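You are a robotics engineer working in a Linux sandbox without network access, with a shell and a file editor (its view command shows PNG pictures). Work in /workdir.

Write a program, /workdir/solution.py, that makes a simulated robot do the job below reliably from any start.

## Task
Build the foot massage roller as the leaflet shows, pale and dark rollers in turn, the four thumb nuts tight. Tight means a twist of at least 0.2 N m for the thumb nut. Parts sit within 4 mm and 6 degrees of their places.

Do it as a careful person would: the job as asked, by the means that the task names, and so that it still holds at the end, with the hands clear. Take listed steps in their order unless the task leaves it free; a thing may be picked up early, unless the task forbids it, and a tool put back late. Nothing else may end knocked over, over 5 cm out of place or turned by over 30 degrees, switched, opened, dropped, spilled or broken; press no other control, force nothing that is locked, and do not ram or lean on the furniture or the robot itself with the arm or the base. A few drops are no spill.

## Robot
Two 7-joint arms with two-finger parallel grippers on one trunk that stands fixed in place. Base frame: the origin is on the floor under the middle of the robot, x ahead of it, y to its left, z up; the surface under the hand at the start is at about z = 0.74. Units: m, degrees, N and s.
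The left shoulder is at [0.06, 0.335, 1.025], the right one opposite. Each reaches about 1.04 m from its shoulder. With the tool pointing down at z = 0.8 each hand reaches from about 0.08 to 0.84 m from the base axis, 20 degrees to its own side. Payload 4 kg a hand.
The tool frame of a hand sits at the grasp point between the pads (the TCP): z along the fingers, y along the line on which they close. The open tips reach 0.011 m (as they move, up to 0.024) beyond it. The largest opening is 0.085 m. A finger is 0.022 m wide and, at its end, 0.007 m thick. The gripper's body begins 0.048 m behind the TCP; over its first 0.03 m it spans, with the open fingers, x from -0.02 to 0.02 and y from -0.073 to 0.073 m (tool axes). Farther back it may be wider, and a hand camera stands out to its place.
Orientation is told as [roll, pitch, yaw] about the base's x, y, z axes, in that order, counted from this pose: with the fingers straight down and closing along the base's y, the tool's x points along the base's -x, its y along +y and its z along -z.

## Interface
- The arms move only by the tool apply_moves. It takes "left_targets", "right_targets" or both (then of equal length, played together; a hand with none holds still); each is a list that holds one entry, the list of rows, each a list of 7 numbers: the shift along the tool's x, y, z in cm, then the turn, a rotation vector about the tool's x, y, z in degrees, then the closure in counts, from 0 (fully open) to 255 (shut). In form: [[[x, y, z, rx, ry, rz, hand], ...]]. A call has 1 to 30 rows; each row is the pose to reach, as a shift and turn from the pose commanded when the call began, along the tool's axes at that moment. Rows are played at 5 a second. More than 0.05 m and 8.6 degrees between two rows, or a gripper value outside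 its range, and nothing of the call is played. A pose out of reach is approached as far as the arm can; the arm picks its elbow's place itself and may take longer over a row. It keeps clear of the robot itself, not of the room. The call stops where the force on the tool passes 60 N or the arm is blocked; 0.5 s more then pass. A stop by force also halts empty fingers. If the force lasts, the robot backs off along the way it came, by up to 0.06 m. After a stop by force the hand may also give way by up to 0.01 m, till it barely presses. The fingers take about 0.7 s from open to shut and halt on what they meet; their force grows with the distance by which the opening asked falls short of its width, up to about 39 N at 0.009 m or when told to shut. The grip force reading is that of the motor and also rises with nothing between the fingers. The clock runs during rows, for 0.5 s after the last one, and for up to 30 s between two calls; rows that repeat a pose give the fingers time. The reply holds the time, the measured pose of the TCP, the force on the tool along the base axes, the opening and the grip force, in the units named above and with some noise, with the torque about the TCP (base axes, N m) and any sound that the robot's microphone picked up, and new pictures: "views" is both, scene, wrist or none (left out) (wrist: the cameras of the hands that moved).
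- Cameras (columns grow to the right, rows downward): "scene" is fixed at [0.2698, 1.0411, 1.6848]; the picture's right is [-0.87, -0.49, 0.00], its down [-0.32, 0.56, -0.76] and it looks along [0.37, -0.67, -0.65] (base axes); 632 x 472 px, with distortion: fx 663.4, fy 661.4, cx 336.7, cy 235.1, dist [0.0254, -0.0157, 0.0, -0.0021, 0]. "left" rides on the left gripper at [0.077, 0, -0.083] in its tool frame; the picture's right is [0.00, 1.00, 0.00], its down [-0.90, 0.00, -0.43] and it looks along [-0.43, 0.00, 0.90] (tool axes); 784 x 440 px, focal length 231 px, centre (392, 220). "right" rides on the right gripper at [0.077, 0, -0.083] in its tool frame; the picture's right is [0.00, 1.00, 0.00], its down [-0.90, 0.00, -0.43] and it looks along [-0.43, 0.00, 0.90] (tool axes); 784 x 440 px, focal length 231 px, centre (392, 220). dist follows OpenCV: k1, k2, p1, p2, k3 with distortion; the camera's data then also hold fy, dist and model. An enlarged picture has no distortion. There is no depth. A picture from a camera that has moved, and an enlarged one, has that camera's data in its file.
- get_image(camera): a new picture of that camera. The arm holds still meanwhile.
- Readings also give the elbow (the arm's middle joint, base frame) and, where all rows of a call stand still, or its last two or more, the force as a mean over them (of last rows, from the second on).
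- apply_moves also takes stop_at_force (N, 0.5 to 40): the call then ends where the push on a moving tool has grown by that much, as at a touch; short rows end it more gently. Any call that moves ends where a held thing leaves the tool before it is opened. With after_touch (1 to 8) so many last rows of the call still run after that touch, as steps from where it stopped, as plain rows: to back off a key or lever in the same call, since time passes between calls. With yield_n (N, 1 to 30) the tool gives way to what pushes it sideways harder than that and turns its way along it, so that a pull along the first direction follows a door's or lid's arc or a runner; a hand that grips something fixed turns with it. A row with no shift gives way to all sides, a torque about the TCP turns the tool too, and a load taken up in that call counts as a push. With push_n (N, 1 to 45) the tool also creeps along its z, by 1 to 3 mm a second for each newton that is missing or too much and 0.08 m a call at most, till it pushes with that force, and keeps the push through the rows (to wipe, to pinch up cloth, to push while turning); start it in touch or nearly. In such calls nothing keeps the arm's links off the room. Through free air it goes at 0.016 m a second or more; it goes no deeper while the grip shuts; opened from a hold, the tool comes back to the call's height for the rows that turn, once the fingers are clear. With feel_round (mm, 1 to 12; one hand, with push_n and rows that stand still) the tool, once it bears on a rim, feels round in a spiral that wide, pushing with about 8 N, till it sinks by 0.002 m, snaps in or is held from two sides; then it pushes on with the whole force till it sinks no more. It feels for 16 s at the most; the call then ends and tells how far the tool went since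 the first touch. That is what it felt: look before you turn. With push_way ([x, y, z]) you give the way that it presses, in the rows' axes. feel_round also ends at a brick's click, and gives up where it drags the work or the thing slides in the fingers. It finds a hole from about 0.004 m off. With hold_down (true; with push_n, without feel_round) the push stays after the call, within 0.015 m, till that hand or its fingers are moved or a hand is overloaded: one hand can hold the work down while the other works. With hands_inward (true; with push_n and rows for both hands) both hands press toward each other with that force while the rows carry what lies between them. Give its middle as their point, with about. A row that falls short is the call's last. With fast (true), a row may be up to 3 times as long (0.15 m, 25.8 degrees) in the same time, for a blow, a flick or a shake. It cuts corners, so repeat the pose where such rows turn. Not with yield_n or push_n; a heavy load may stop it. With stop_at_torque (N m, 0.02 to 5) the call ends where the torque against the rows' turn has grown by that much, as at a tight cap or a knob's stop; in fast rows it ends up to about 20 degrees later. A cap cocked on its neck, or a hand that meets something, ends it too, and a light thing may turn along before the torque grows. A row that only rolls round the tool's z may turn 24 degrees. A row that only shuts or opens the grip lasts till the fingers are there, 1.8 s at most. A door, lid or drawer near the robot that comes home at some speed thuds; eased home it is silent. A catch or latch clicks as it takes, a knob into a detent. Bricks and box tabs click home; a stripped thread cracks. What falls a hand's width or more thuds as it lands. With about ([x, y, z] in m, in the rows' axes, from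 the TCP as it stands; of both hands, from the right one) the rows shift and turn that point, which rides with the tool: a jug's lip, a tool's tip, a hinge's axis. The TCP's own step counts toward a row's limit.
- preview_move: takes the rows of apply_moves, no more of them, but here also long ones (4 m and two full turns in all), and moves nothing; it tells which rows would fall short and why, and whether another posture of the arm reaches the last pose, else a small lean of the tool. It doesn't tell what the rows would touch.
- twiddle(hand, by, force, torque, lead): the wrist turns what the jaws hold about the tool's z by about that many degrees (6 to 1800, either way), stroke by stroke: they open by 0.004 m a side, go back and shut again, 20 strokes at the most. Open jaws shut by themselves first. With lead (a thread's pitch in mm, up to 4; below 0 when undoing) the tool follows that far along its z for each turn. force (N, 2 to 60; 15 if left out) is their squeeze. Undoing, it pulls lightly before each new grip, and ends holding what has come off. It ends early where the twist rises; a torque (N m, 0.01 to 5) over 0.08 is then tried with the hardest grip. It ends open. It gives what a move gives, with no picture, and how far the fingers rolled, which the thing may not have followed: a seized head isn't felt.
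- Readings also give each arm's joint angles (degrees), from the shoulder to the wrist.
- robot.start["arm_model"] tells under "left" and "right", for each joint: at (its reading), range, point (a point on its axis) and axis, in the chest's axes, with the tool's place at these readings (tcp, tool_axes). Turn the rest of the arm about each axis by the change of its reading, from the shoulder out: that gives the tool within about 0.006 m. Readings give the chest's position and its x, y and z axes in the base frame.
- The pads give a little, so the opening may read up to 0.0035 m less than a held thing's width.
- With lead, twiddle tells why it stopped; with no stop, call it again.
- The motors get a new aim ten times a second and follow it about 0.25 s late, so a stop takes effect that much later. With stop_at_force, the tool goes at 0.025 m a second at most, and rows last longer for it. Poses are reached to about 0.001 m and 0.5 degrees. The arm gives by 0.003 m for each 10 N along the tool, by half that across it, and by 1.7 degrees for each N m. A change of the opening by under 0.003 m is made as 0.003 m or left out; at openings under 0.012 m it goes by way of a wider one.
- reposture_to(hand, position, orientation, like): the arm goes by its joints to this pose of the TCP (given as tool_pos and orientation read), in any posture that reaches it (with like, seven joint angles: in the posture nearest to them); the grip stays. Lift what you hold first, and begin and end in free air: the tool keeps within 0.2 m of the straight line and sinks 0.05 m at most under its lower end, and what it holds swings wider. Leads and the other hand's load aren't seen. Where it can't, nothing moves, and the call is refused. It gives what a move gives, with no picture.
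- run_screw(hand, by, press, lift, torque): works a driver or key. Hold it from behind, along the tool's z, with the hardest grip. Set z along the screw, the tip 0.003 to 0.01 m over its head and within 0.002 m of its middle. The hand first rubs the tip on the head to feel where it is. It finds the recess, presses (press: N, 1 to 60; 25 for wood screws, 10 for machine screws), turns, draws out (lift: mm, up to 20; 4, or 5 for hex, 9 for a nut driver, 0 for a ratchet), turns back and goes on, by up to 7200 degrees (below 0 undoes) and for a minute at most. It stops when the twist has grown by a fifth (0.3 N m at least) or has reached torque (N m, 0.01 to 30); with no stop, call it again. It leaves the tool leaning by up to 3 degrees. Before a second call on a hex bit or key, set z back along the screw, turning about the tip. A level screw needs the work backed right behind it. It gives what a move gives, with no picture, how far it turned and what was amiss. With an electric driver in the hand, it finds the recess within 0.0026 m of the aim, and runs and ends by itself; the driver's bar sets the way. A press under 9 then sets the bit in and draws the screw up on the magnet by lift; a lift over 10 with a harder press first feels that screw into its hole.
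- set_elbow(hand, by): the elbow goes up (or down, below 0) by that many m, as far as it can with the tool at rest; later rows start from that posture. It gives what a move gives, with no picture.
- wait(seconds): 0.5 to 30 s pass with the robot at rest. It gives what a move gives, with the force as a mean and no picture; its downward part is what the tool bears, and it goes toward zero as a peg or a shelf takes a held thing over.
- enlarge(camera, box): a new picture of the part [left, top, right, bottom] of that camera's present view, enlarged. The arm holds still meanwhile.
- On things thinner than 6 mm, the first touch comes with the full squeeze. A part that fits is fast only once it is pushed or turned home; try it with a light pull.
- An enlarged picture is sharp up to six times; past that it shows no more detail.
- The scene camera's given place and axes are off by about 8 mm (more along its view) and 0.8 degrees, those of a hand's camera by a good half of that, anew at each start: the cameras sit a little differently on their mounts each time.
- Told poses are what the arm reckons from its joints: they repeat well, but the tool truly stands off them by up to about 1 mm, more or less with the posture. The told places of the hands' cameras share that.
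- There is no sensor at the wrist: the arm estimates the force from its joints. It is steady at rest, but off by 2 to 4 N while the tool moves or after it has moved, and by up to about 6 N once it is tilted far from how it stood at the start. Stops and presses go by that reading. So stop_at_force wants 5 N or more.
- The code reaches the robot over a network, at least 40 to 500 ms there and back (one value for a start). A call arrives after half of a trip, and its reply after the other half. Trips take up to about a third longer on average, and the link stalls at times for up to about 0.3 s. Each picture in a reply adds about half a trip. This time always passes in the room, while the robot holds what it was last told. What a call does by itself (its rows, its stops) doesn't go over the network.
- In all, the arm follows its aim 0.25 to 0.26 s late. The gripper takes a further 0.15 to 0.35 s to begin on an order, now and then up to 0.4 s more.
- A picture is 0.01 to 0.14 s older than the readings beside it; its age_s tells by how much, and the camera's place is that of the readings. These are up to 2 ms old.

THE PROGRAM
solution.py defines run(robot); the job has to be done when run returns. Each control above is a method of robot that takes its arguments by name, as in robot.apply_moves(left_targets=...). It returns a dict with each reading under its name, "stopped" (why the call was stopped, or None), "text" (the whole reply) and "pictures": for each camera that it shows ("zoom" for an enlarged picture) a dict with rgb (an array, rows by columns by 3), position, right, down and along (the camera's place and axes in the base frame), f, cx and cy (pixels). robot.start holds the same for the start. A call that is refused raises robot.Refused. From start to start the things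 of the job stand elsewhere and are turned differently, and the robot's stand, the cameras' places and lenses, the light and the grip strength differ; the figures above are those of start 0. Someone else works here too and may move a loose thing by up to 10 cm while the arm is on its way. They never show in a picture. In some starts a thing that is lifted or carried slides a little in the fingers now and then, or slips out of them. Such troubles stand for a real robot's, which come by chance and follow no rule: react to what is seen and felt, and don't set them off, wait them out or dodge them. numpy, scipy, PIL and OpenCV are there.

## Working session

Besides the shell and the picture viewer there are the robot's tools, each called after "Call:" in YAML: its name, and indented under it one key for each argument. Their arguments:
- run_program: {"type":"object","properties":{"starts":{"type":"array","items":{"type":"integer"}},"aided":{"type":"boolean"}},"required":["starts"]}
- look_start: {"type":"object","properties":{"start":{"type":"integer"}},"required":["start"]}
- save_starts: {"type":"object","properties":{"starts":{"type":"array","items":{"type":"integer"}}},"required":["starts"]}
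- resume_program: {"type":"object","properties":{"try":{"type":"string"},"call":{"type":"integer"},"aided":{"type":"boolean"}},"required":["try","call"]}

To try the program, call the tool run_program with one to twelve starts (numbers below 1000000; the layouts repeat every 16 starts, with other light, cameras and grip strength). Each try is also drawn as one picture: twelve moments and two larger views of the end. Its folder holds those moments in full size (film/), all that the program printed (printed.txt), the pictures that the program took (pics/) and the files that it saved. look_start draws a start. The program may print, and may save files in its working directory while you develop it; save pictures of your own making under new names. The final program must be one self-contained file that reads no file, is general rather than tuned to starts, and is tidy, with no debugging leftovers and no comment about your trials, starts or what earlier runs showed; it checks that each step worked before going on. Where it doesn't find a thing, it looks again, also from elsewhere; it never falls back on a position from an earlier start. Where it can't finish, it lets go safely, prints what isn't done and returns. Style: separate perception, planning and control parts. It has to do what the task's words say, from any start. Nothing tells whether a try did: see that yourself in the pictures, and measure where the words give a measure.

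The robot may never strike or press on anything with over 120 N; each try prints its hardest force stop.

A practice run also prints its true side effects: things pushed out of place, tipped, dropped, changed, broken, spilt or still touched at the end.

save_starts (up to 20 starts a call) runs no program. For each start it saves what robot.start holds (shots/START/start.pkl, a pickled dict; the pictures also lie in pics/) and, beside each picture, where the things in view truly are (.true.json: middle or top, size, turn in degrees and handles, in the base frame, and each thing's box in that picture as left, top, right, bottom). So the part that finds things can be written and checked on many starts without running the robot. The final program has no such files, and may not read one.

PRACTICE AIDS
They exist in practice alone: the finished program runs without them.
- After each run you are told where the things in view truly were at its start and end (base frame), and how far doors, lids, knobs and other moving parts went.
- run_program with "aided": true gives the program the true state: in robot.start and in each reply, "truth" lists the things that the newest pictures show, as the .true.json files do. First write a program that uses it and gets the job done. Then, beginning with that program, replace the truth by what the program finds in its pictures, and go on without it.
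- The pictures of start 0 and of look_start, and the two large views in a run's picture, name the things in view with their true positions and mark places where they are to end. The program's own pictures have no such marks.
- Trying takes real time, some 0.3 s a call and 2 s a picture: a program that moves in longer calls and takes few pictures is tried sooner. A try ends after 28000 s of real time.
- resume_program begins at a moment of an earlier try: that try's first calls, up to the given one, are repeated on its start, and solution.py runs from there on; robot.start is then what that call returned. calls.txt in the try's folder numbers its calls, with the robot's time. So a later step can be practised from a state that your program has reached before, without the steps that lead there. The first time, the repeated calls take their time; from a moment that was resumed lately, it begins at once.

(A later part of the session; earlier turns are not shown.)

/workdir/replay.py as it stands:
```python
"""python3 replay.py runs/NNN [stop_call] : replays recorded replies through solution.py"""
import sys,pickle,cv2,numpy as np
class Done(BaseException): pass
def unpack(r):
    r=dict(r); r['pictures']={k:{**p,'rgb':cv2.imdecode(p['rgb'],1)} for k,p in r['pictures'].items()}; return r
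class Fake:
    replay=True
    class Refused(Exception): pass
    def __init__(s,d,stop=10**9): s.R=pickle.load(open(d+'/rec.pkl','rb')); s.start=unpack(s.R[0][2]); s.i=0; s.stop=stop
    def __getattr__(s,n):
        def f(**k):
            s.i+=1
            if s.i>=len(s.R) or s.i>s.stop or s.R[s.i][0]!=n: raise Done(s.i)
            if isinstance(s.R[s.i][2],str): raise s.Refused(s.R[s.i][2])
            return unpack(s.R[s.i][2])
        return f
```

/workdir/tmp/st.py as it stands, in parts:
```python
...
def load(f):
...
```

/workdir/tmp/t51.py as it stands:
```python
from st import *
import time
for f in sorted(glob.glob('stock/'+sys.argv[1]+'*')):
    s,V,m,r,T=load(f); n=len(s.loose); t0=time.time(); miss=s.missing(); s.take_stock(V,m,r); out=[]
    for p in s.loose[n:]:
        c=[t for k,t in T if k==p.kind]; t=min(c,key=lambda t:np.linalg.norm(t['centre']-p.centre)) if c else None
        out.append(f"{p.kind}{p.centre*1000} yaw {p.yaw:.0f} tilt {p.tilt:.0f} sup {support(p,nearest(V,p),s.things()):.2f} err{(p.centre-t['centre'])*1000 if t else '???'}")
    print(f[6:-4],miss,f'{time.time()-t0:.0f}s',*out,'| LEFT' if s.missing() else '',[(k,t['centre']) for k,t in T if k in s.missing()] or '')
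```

View /workdir/tmp/o.png

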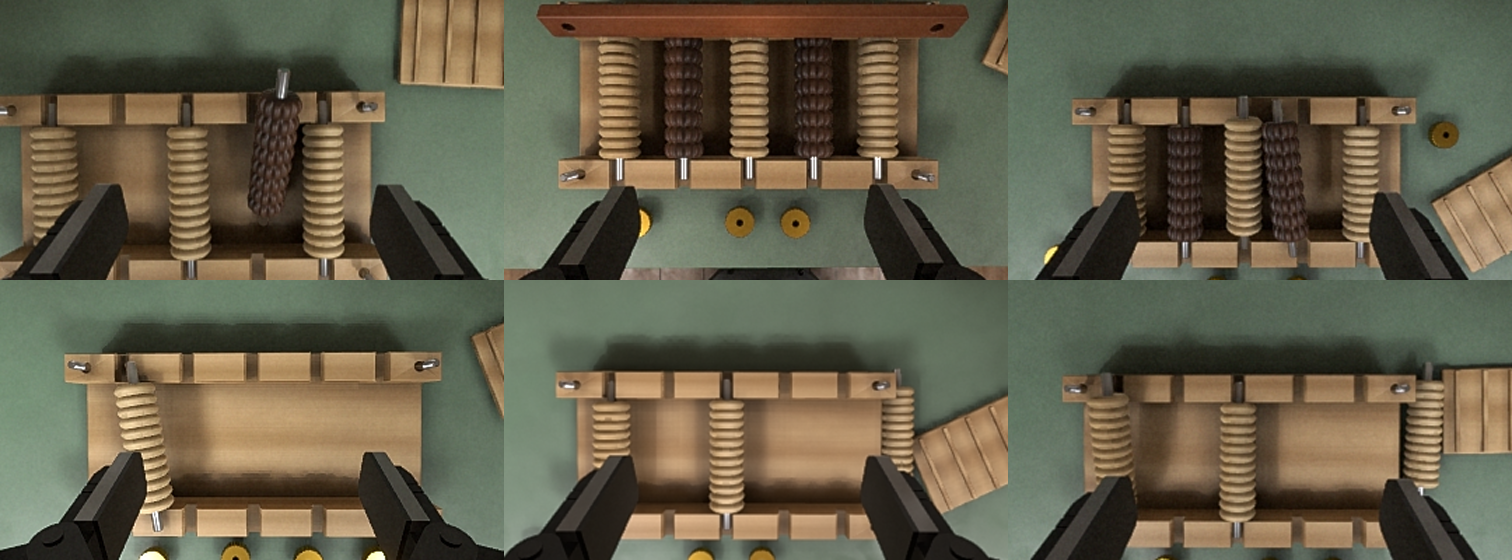

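```bash
cd /workdir && F='settle|inspect|review (nut|rail|dark)|seated bar|find_base|base_stays'; echo == 207; awk '/fill pale roller in notch 3/{c++} c>=1{print} /fill dark roller in notch 2/{exit}' runs/043_start207/log.txt | grep -v -E "$F" | cut -c1-150 | head -34; echo == 211; awk '/fill pale roller in notch 1/{c++} c>=1{print} /fill pale roller in notch 3/{exit}' runs/043_start211/log.txt | grep -v -E "$F" | cut -c1-150 | tail -n +7| head -40
```

```text
== 207
#181 t371 fill pale roller in notch 3
#183 t374 pick pale[ 628.2 -214.2  762. ] 31 Grasp(side=-1, grip=Grip(pitch=25.0, rise=0.007, offset=-0.005), yaw=np.float64(-149.34359406023503), pit
#184 t376   pick pale ok [ 628.2 -213.8  762. ] tilt 0.0 sup 0.75 moved [0.2 0.4 0. ] px 0.7 err[0.2 0.2 0. ] dyaw 0.8 truetilt 0
#185 t378   pick pale ok [ 628.5 -213.8  762. ] tilt 0.0 sup 0.47 moved [ 0.2 -0.2  0. ] px 1.0 err[0.5 0.2 0. ] dyaw 0.4 truetilt 0
#186 t380     apply_m {'stop_at_force': 12} z 0.7821 F [0.8, -1.5, 0.4] gap 0.0425 
#186 t380   pick pale ok [ 628.5 -213.2  762. ] tilt 0.0 sup 0.59 moved [0.3 0.5 0. ] px 0.7 err[0.5 0.8 0. ] dyaw -0.6 truetilt 0
#190 t384   pick pale ok [ 628.3 -212.7  762. ] tilt 0.0 sup 0.59 moved [0.1 0.6 0. ] px 0.4 err[0.3 0.3 0. ] dyaw -1.6 truetilt 0
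#194 t390 DROPPED pale roller in notch 3 3 7
#195 t390 recover the pale part slipped out
#201 t403   discover pale ok [634.3 -41.9 801.3] tilt 2.0 sup 0.58 moved [0.5 0.4 9.3] px 2.0 err[-9.7  0.1  4.3] dyaw 2.2 truetilt 18
#201 t403 fill pale roller in notch 3
#204 t415 pick pale[634.3 -41.9 801.3] 11 Grasp(side=-1, grip=Grip(pitch=25.0, rise=0.007, offset=-0.005), yaw=np.float64(-168.83106049225293), pitch=
#205 t416   pick pale ok [634.5 -43.4 801.3] tilt 2.0 sup 0.45 moved [-0.1 -1.5 -0. ] px 1.2 err[-9.5 -1.4  4.3] dyaw 3.1 truetilt 18
#206 t418   pick pale ok [634.3 -44.  801.3] tilt 2.0 sup 0.47 moved [-0.3 -0.5 -0. ] px 0.7 err[-9.7 -2.   4.3] dyaw 3.5 truetilt 18
#207 t420     apply_m {'stop_at_force': 12} z 0.8206 F [1.5, -0.4, 0.7] gap 0.0425 
#207 t420   pick pale ok [634.7 -44.5 801.3] tilt 2.0 sup 0.42 moved [ 0.3 -0.6  0. ] px 1.4 err[-9.3 -2.5  4.3] dyaw 3.5 truetilt 18
#210 t423   pick pale ok [634.8 -45.5 801.3] tilt 2.0 sup 0.37 moved [-0.1 -1.   0. ] px 2.8 err[-10.2  -2.5   3.3] dyaw 4.1 truetilt 21
#212 t426   check_load pale FAIL [652.   51.3 846.4] tilt 0.6 sup 0.32 moved [ 1.1 -0.   4. ] px 4.0 err[-9.  -0.7  7.4] dyaw 3.1 truetilt 21
#216 t431     apply_m {'stop_at_force': 7} z 0.8138 F [0.9, -0.9, 1.1] gap 0.0284 stopped in row 6 (right hand): the force on the tool changed
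#217 t432     apply_m {'stop_at_force': 7} z 0.814 F [0.4, 0.0, 0.4] gap 0.0284 stopped in row 3 (right hand): the force on the tool changed
#218 t437     apply_m {'push_n': 6} z 0.8139 F [0.6, -1.3, 5.0] gap 0.0284 
#219 t453     apply_m {'push_n': 6, 'feel_round': 3} z 0.8136 F [0.8, -0.3, 4.5] gap 0.0284  the right tool went since the first touch: [-0.0006, -0.0
#220 t460     apply_m {'push_n': 6, 'feel_round': 3} z 0.8135 F [2.4, -2.3, -0.2] gap 0.0284 stopped in row 2 (right hand): it sank and bears again, o
#224 t465   seated pale ok [651.3  51.4 786.3] tilt 0.6 sup 0.59 moved [0.4 1.6 4.3] px 4.6 err[-11.7   1.4  -7.7] dyaw -4.0 truetilt 25
#224 t465 recover the pale roller in notch 3 does not sit in its place
#229 t477   review pale ok [651.1  51.1 789.3] tilt 0.9 sup 0.44 moved [-0.9  0.1  7.3] px 0.8 err[-11.9   1.1  -4.7] dyaw -5.0 truetilt 25
#229 t477 fill pale roller in notch 3
#232 t486 pick pale[651.1  51.1 789.3] 0 Grasp(side=-1, grip=Grip(pitch=25.0, rise=0.007, offset=-0.005), yaw=np.float64(-179.98679802016534), pitch=2
#233 t488   pick pale ok [652.2  51.3 789.3] tilt 0.9 sup 0.57 moved [ 1.1  0.3 -0. ] px 1.9 err[-10.8   1.3  -4.7] dyaw -4.5 truetilt 25
#234 t489   pick pale ok [654.7  50.5 789.4] tilt 0.9 sup 0.42 moved [ 2.5 -0.8  0. ] px 4.1 err[-8.3  0.5 -4.6] dyaw -3.5 truetilt 25
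#235 t491     apply_m {'stop_at_force': 12} z 0.8083 F [2.3, 0.5, 0.2] gap 0.0425 
#235 t491   pick pale ok [655.2  51.4 789.4] tilt 0.9 sup 0.47 moved [ 0.6  0.9 -0. ] px 2.4 err[-7.8  1.4 -4.6] dyaw -3.4 truetilt 25
#239 t495   pick pale ok [654.8  52.3 789.4] tilt 0.9 sup 0.35 moved [-0.4  0.9 -0. ] px 2.8 err[-7.2  0.3 -5.6] dyaw -5.1 truetilt 27
#241 t498   check_load pale ok [651.5  50.1 833.1] tilt 1.9 sup 0.39 moved [ 0.2 -0.3 -0.8] px 0.8 err[-7.5  1.1 -5.9] dyaw -4.6 truetilt 26
== 211
#138 t347   pick pale ok [ 693.4 -154.7  762. ] tilt 0.0 sup 0.52 moved [-0.8 -0.1  0. ] px 1.8 err[0.4 0.3 0. ] dyaw 0.1 truetilt 0
#142 t356 DROPPED pale roller in notch 1 7 8
#143 t357 recover the pale part slipped out
#149 t373   discover pale ok [609.2 160.4 776. ] tilt 9.1 sup 0.42 moved [-1.4  0.4 14. ] px 1.9 err[-39.8   0.4  -6. ] dyaw -1.6 truetilt 23
#149 t373   discover pale ok [678.8 162.  775.1] tilt 13.7 sup 0.44 moved [-0.8 -1.   3.1] px 1.3 err[29.8  2.  -6.9] dyaw 2.5 truetilt 23
#149 t373   discover pale ok [672.8 160.8 785.3] tilt 0.7 sup 0.59 moved [-3.8  0.8 -6.7] px 5.4 err[23.8  0.8  3.3] dyaw -0.3 truetilt 23
#149 t373 survey
#158 t402   review pale ok [ 697.3 -254.5  762. ] tilt 0.0 sup 0.85 moved [0.1 0.2 0. ] px 0.2 err[0.3 0.5 0. ] dyaw -0.2 truetilt 0
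#158 t402   review pale ok [ 695.8 -204.8  762. ] tilt 0.0 sup 0.81 moved [ 0.1 -0.3  0. ] px 0.4 err[-0.2  0.2  0. ] dyaw -0.2 truetilt 0
#158 t402   discover pale ok [628.5 160.  783.8] tilt 2.5 sup 0.68 moved [ 1.5 -0.5 11.8] px 1.3 err[-20.5  -0.    1.8] dyaw -0.8 truetilt 23
#158 t402   discover pale ok [632.4 162.2 787.6] tilt 0.3 sup 0.60 moved [-2.1  1.7 -4.4] px 2.7 err[-16.6   2.2   5.6] dyaw -0.5 truetilt 23
#168 t446   discover pale ok [601.7 161.4 780.9] tilt 4.6 sup 0.36 moved [-5.8 -2.1 18.9] px 6.6 err[-47.3   1.4  -1.1] dyaw -2.4 truetilt 23
#168 t446   discover pale ok [624.1 161.6 777.9] tilt 8.5 sup 0.48 moved [ 1.6 -3.4  5.9] px 6.8 err[-24.9   1.6  -4.1] dyaw -1.8 truetilt 23
#168 t446   discover pale ok [668.7 162.2 788.2] tilt 8.1 sup 0.39 moved [-0.3  0.2 -3.8] px 2.1 err[19.7  2.2  6.2] dyaw 0.0 truetilt 23
#178 t486   discover pale ok [682.1 161.1 773.3] tilt 2.0 sup 0.70 moved [-3.4  0.6  1.3] px 4.4 err[33.1  1.1 -8.7] dyaw 0.4 truetilt 23
#178 t486   discover pale ok [635.7 160.4 789.3] tilt 3.5 sup 0.50 moved [-1.8 -0.1 -2.7] px 1.2 err[-13.3   0.4   7.3] dyaw -0.7 truetilt 23
#178 t486   discover pale ok [ 962.1 -221.6  783.8] tilt 1.7 sup 0.49 moved [-0.4  3.6 -8.2] px 6.5 err[266.1 -16.6  21.8] dyaw 83.0 truetilt 0
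#178 t486 fill pale roller in notch 1
#180 t505 pick pale[ 695.8 -204.8  762. ] 2 Grasp(side=-1, grip=Grip(pitch=25.0, rise=0.007, offset=-0.005), yaw=np.float64(-178.17565912925718), pitc
#181 t509   pick pale ok [ 695.6 -204.6  762. ] tilt 0.0 sup 0.84 moved [-0.2  0.2  0. ] px 0.3 err[-0.4  0.4  0. ] dyaw -0.3 truetilt 0
#182 t511   pick pale ok [ 696.  -204.7  762. ] tilt 0.0 sup 0.80 moved [ 0.4 -0.1  0. ] px 0.8 err[0.  0.3 0. ] dyaw -0.5 truetilt 0
#183 t514     apply_m {'stop_at_force': 12} z 0.7813 F [0.7, -0.5, 2.3] gap 0.0421 
#183 t514   pick pale ok [ 695.6 -204.7  762. ] tilt 0.0 sup 0.64 moved [-0.4  0.1  0. ] px 0.8 err[-0.4  0.3  0. ] dyaw -0.4 truetilt 0
#184 t516   pick pale ok [ 695.7 -204.3  762. ] tilt 0.0 sup 0.56 moved [0.1 0.4 0. ] px 0.6 err[0.7 0.7 0. ] dyaw -0.6 truetilt 0
#186 t521   check_load pale ok [650.  160.8 845.2] tilt 0.5 sup 0.74 moved [ 0.  -0.4  0.5] px 0.8 err[-0.   0.8  0.2] dyaw -0.6 truetilt 0
#191 t529     apply_m {'stop_at_force': 7} z 0.8311 F [1.1, 2.6, 0.9] gap 0.0283 stopped in row 4 (right hand): the force on the tool changed
#192 t534     apply_m {'push_n': 6} z 0.8307 F [1.3, 1.0, 5.5] gap 0.0283 
#193 t551     apply_m {'push_n': 6, 'feel_round': 3} z 0.8305 F [-2.2, 1.6, 6.1] gap 0.0283  the right tool went since the first touch: [-0.0005, 0.00
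#194 t568     apply_m {'push_n': 6, 'feel_round': 3} z 0.8293 F [0.0, 0.8, 7.2] gap 0.0283  the right tool went since the first touch: [-0.0029, 0.004
#194 t568 recover the pale part does not go down into its seat
#195 t569 put_down right 
#197 t572   check_load pale ok [599.7 249.6 844. ] tilt 0.4 sup 0.72 moved [-0.1 -0.4  0.6] px 1.0 err[-0.3  0.6  0. ] dyaw -0.3 truetilt 0
#198 t578     apply_m {'stop_at_force': 9} z 0.7742 F [1.2, 1.9, 0.0] gap 0.0283 
#205 t597   review pale ok [600.5 248.9 754. ] tilt 0.0 sup 0.72 moved [ 0.5 -1.1  0. ] px 1.7 err[-0.5 -1.1  0. ] dyaw -1.2 truetilt 0
#205 t597   discover pale ok [600.  160.2 772.7] tilt 8.9 sup 0.38 moved [-4.4  0.8 10.7] px 2.9 err[-52.    1.2  -9.3] dyaw -1.7 truetilt 45
#205 t597   discover pale ok [699.2 160.4 783.4] tilt 0.4 sup 0.38 moved [ 0.3 -3.4 21.4] px 5.8 err[47.2  1.4  1.4] dyaw 1.4 truetilt 45
#205 t597   discover pale ok [644.7 159.4 778.1] tilt 0.0 sup 0.56 moved [-3.1 -3.   6.1] px 3.7 err[-7.3  0.4 -3.9] dyaw 1.0 truetilt 45
#205 t597 fill pale roller in notch 1
#208 t609 pick pale[644.7 159.4 778.1] 1 Grasp(side=-1, grip=Grip(pitch=25.0, rise=0.007, offset=-0.005), yaw=np.float64(-179.00719491028832), pitch=2
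#209 t612   pick pale ok [644.3 159.1 778.1] tilt 0.0 sup 0.71 moved [-0.4 -0.3  0. ] px 0.6 err[-7.7  0.1 -3.9] dyaw 1.7 truetilt 45
```

```bash
cd /workdir && (python3 tmp/grab.py 043_start202 043_start204 043_start207 & python3 tmp/grab.py 043_start208 043_start209 043_start211; wait); cd tmp; python3 - <<'E'
from st import *
import os
for f in sorted(glob.glob('stock/*')):
    d=pickle.load(open(f,'rb'))
    if len(d['views'])>4 and '043' in f: os.remove(f)
E
python3 t51.py 043 | cut -c1-170; python3 - <<'E'
import pickle
d=pickle.load(open('/workdir/tmp/stock/042_start203_225.pkl','rb')); print([t for t in d['truth'] if 'ribbed' in t['name']][1])
E
```

```text
043_start202_142 ['pale'] 2s pale[663.   70.9 780.9] yaw 37 tilt 11 sup 0.73 err[ 1.   0.9 -0.1]  
043_start202_180 ['pale'] 2s pale[665.1 -54.8 786. ] yaw -2 tilt 8 sup 0.41 err[-14.9   2.2  -4. ]  
043_start202_191 ['pale'] 1s pale[681.9 -56.1 787.9] yaw 1 tilt 19 sup 0.60 err[ 1.9  0.9 -2.1]  
043_start202_230 ['pale'] 1s pale[ 720.5 -164.4  762. ] yaw -11 tilt 0 sup 0.67 err[0.5 1.6 2. ]  
043_start202_264 ['dark'] 1s dark[682.2 -22.7 807.6] yaw -19 tilt 1 sup 0.52 err[-3.8 10.3 16.6]  
043_start204_162 ['pale'] 3s pale[660.4 135.  792.2] yaw -14 tilt 2 sup 0.65 err[-0.6  0.   0.2]  
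043_start204_203 ['pale'] 3s pale[656.9   8.7 790.8] yaw -3 tilt 4 sup 0.63 err[-1.1  0.7 -1.2]  
043_start204_243 ['pale'] 2s pale[658.  -70.  779.2] yaw -1 tilt 3 sup 0.58 err[-1.   0.  -2.8]  
043_start204_261 ['dark'] 1s dark[659.  -18.8 782.5] yaw 0 tilt 0 sup 0.67 err[0.  1.2 0.5]  
043_start204_301 ['dark'] 1s dark[658.4 -13.2 793.8] yaw -2 tilt 2 sup 0.71 err[ 0.4 -0.2  1.8]  
043_start204_341 ['rail'] 4s | LEFT [('rail', [0.709, 0.027, 0.807])]
043_start204_48 ['nut'] 1s nut[602.1 -92.8 747. ] yaw -0 tilt 0 sup 0.96 err[ 0.1  0.2 -0. ]  
043_start207_156 ['pale'] 2s pale[644.  151.9 780. ] yaw 1 tilt 3 sup 0.60 err[-7.   0.9 -2. ]  
043_start207_201 ['pale'] 3s pale[634.3 -41.9 801.3] yaw 11 tilt 2 sup 0.58 err[-9.7  0.1  4.3]  
043_start207_268 ['pale', 'nut'] 1s pale[ 646.8 -150.2  767.7] yaw 22 tilt 6 sup 0.69 err[-0.2  0.8  1.7] | LEFT [('nut', [0.691, -0.139, 0.747])]
043_start207_338 ['dark', 'nut'] 1s dark[651.9  12.8 772.5] yaw -4 tilt 4 sup 0.54 err[ -4.1  -3.2 -25.5] | LEFT [('nut', [0.69, -0.139, 0.747])]
043_start208_161 ['pale'] 2s pale[690.4 148.9 795.5] yaw 10 tilt 1 sup 0.44 err[40.4  6.9  3.5]  
043_start208_85 ['bar'] 1s bar[715.8 224.7 755. ] yaw -3 tilt 0 sup 0.95 err[0.8 0.7 0. ]  
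043_start209_112 ['bar'] 1s bar[729.5 262.4 755. ] yaw 0 tilt 0 sup 0.99 err[0.5 0.4 0. ]  
043_start209_182 ['pale'] 3s pale[649.8  89.6 791.5] yaw 13 tilt 1 sup 0.51 err[-0.2  0.6 -0.5]  
043_start209_222 ['pale'] 3s pale[651.8  71.  792.5] yaw -1 tilt 1 sup 0.59 err[-0.2 -0.   0.5]  
043_start209_263 ['pale'] 1s pale[663.2 -99.3 754. ] yaw -0 tilt 0 sup 0.88 err[-0.8 -1.3 -1. ]  
043_start209_36 ['nut'] 1s nut[548.6  26.5 747. ] yaw 0 tilt 0 sup 0.99 err[ 0.6 -0.5 -0. ]  
043_start211_149 ['pale'] 4s | LEFT [('pale', [0.649, 0.16, 0.782])]
043_start211_205 ['pale'] 2s pale[644.7 159.4 778.1] yaw 1 tilt 0 sup 0.56 err[-7.3  0.4 -3.9]  
043_start211_249 ['pale'] 1s pale[ 673.8 -109.1  754. ] yaw -0 tilt 0 sup 0.69 err[-0.2 -0.1 -1. ]  
{'name': 'ribbed roller', 'centre': [0.661, -0.029, 0.787], 'size': [0.028, 0.13, 0.028], 'yaw': 140.0, 'tilt': 95, 'foot_top_z': [0.75, 0.825]}
```

```bash
cd /workdir; ls; wc -l src/*; cat build.sh
```

```text
build.sh
devlib.py
exp.py
mont.py
pics
replay.py
runs
shots
solution.py
src
src_bak_ctx4
src_bak_ctx5
src_bak_ctx6
start0
tmp
  142 src/a_kit.py
  474 src/b_see.py
  449 src/c_plan.py
  182 src/d_control.py
  434 src/e_job.py
   72 src/z_dev.py
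 1753 total
#!/bin/bash
cd /workdir; cat src/a_kit.py src/b_see.py src/c_plan.py src/d_control.py src/e_job.py > solution.py
[ "$1" = dev ] && cat src/z_dev.py >> solution.py
python3 -c "import ast;ast.parse(open('solution.py').read())"; python3 -m pyflakes solution.py 2>/dev/null; wc -l solution.py
```

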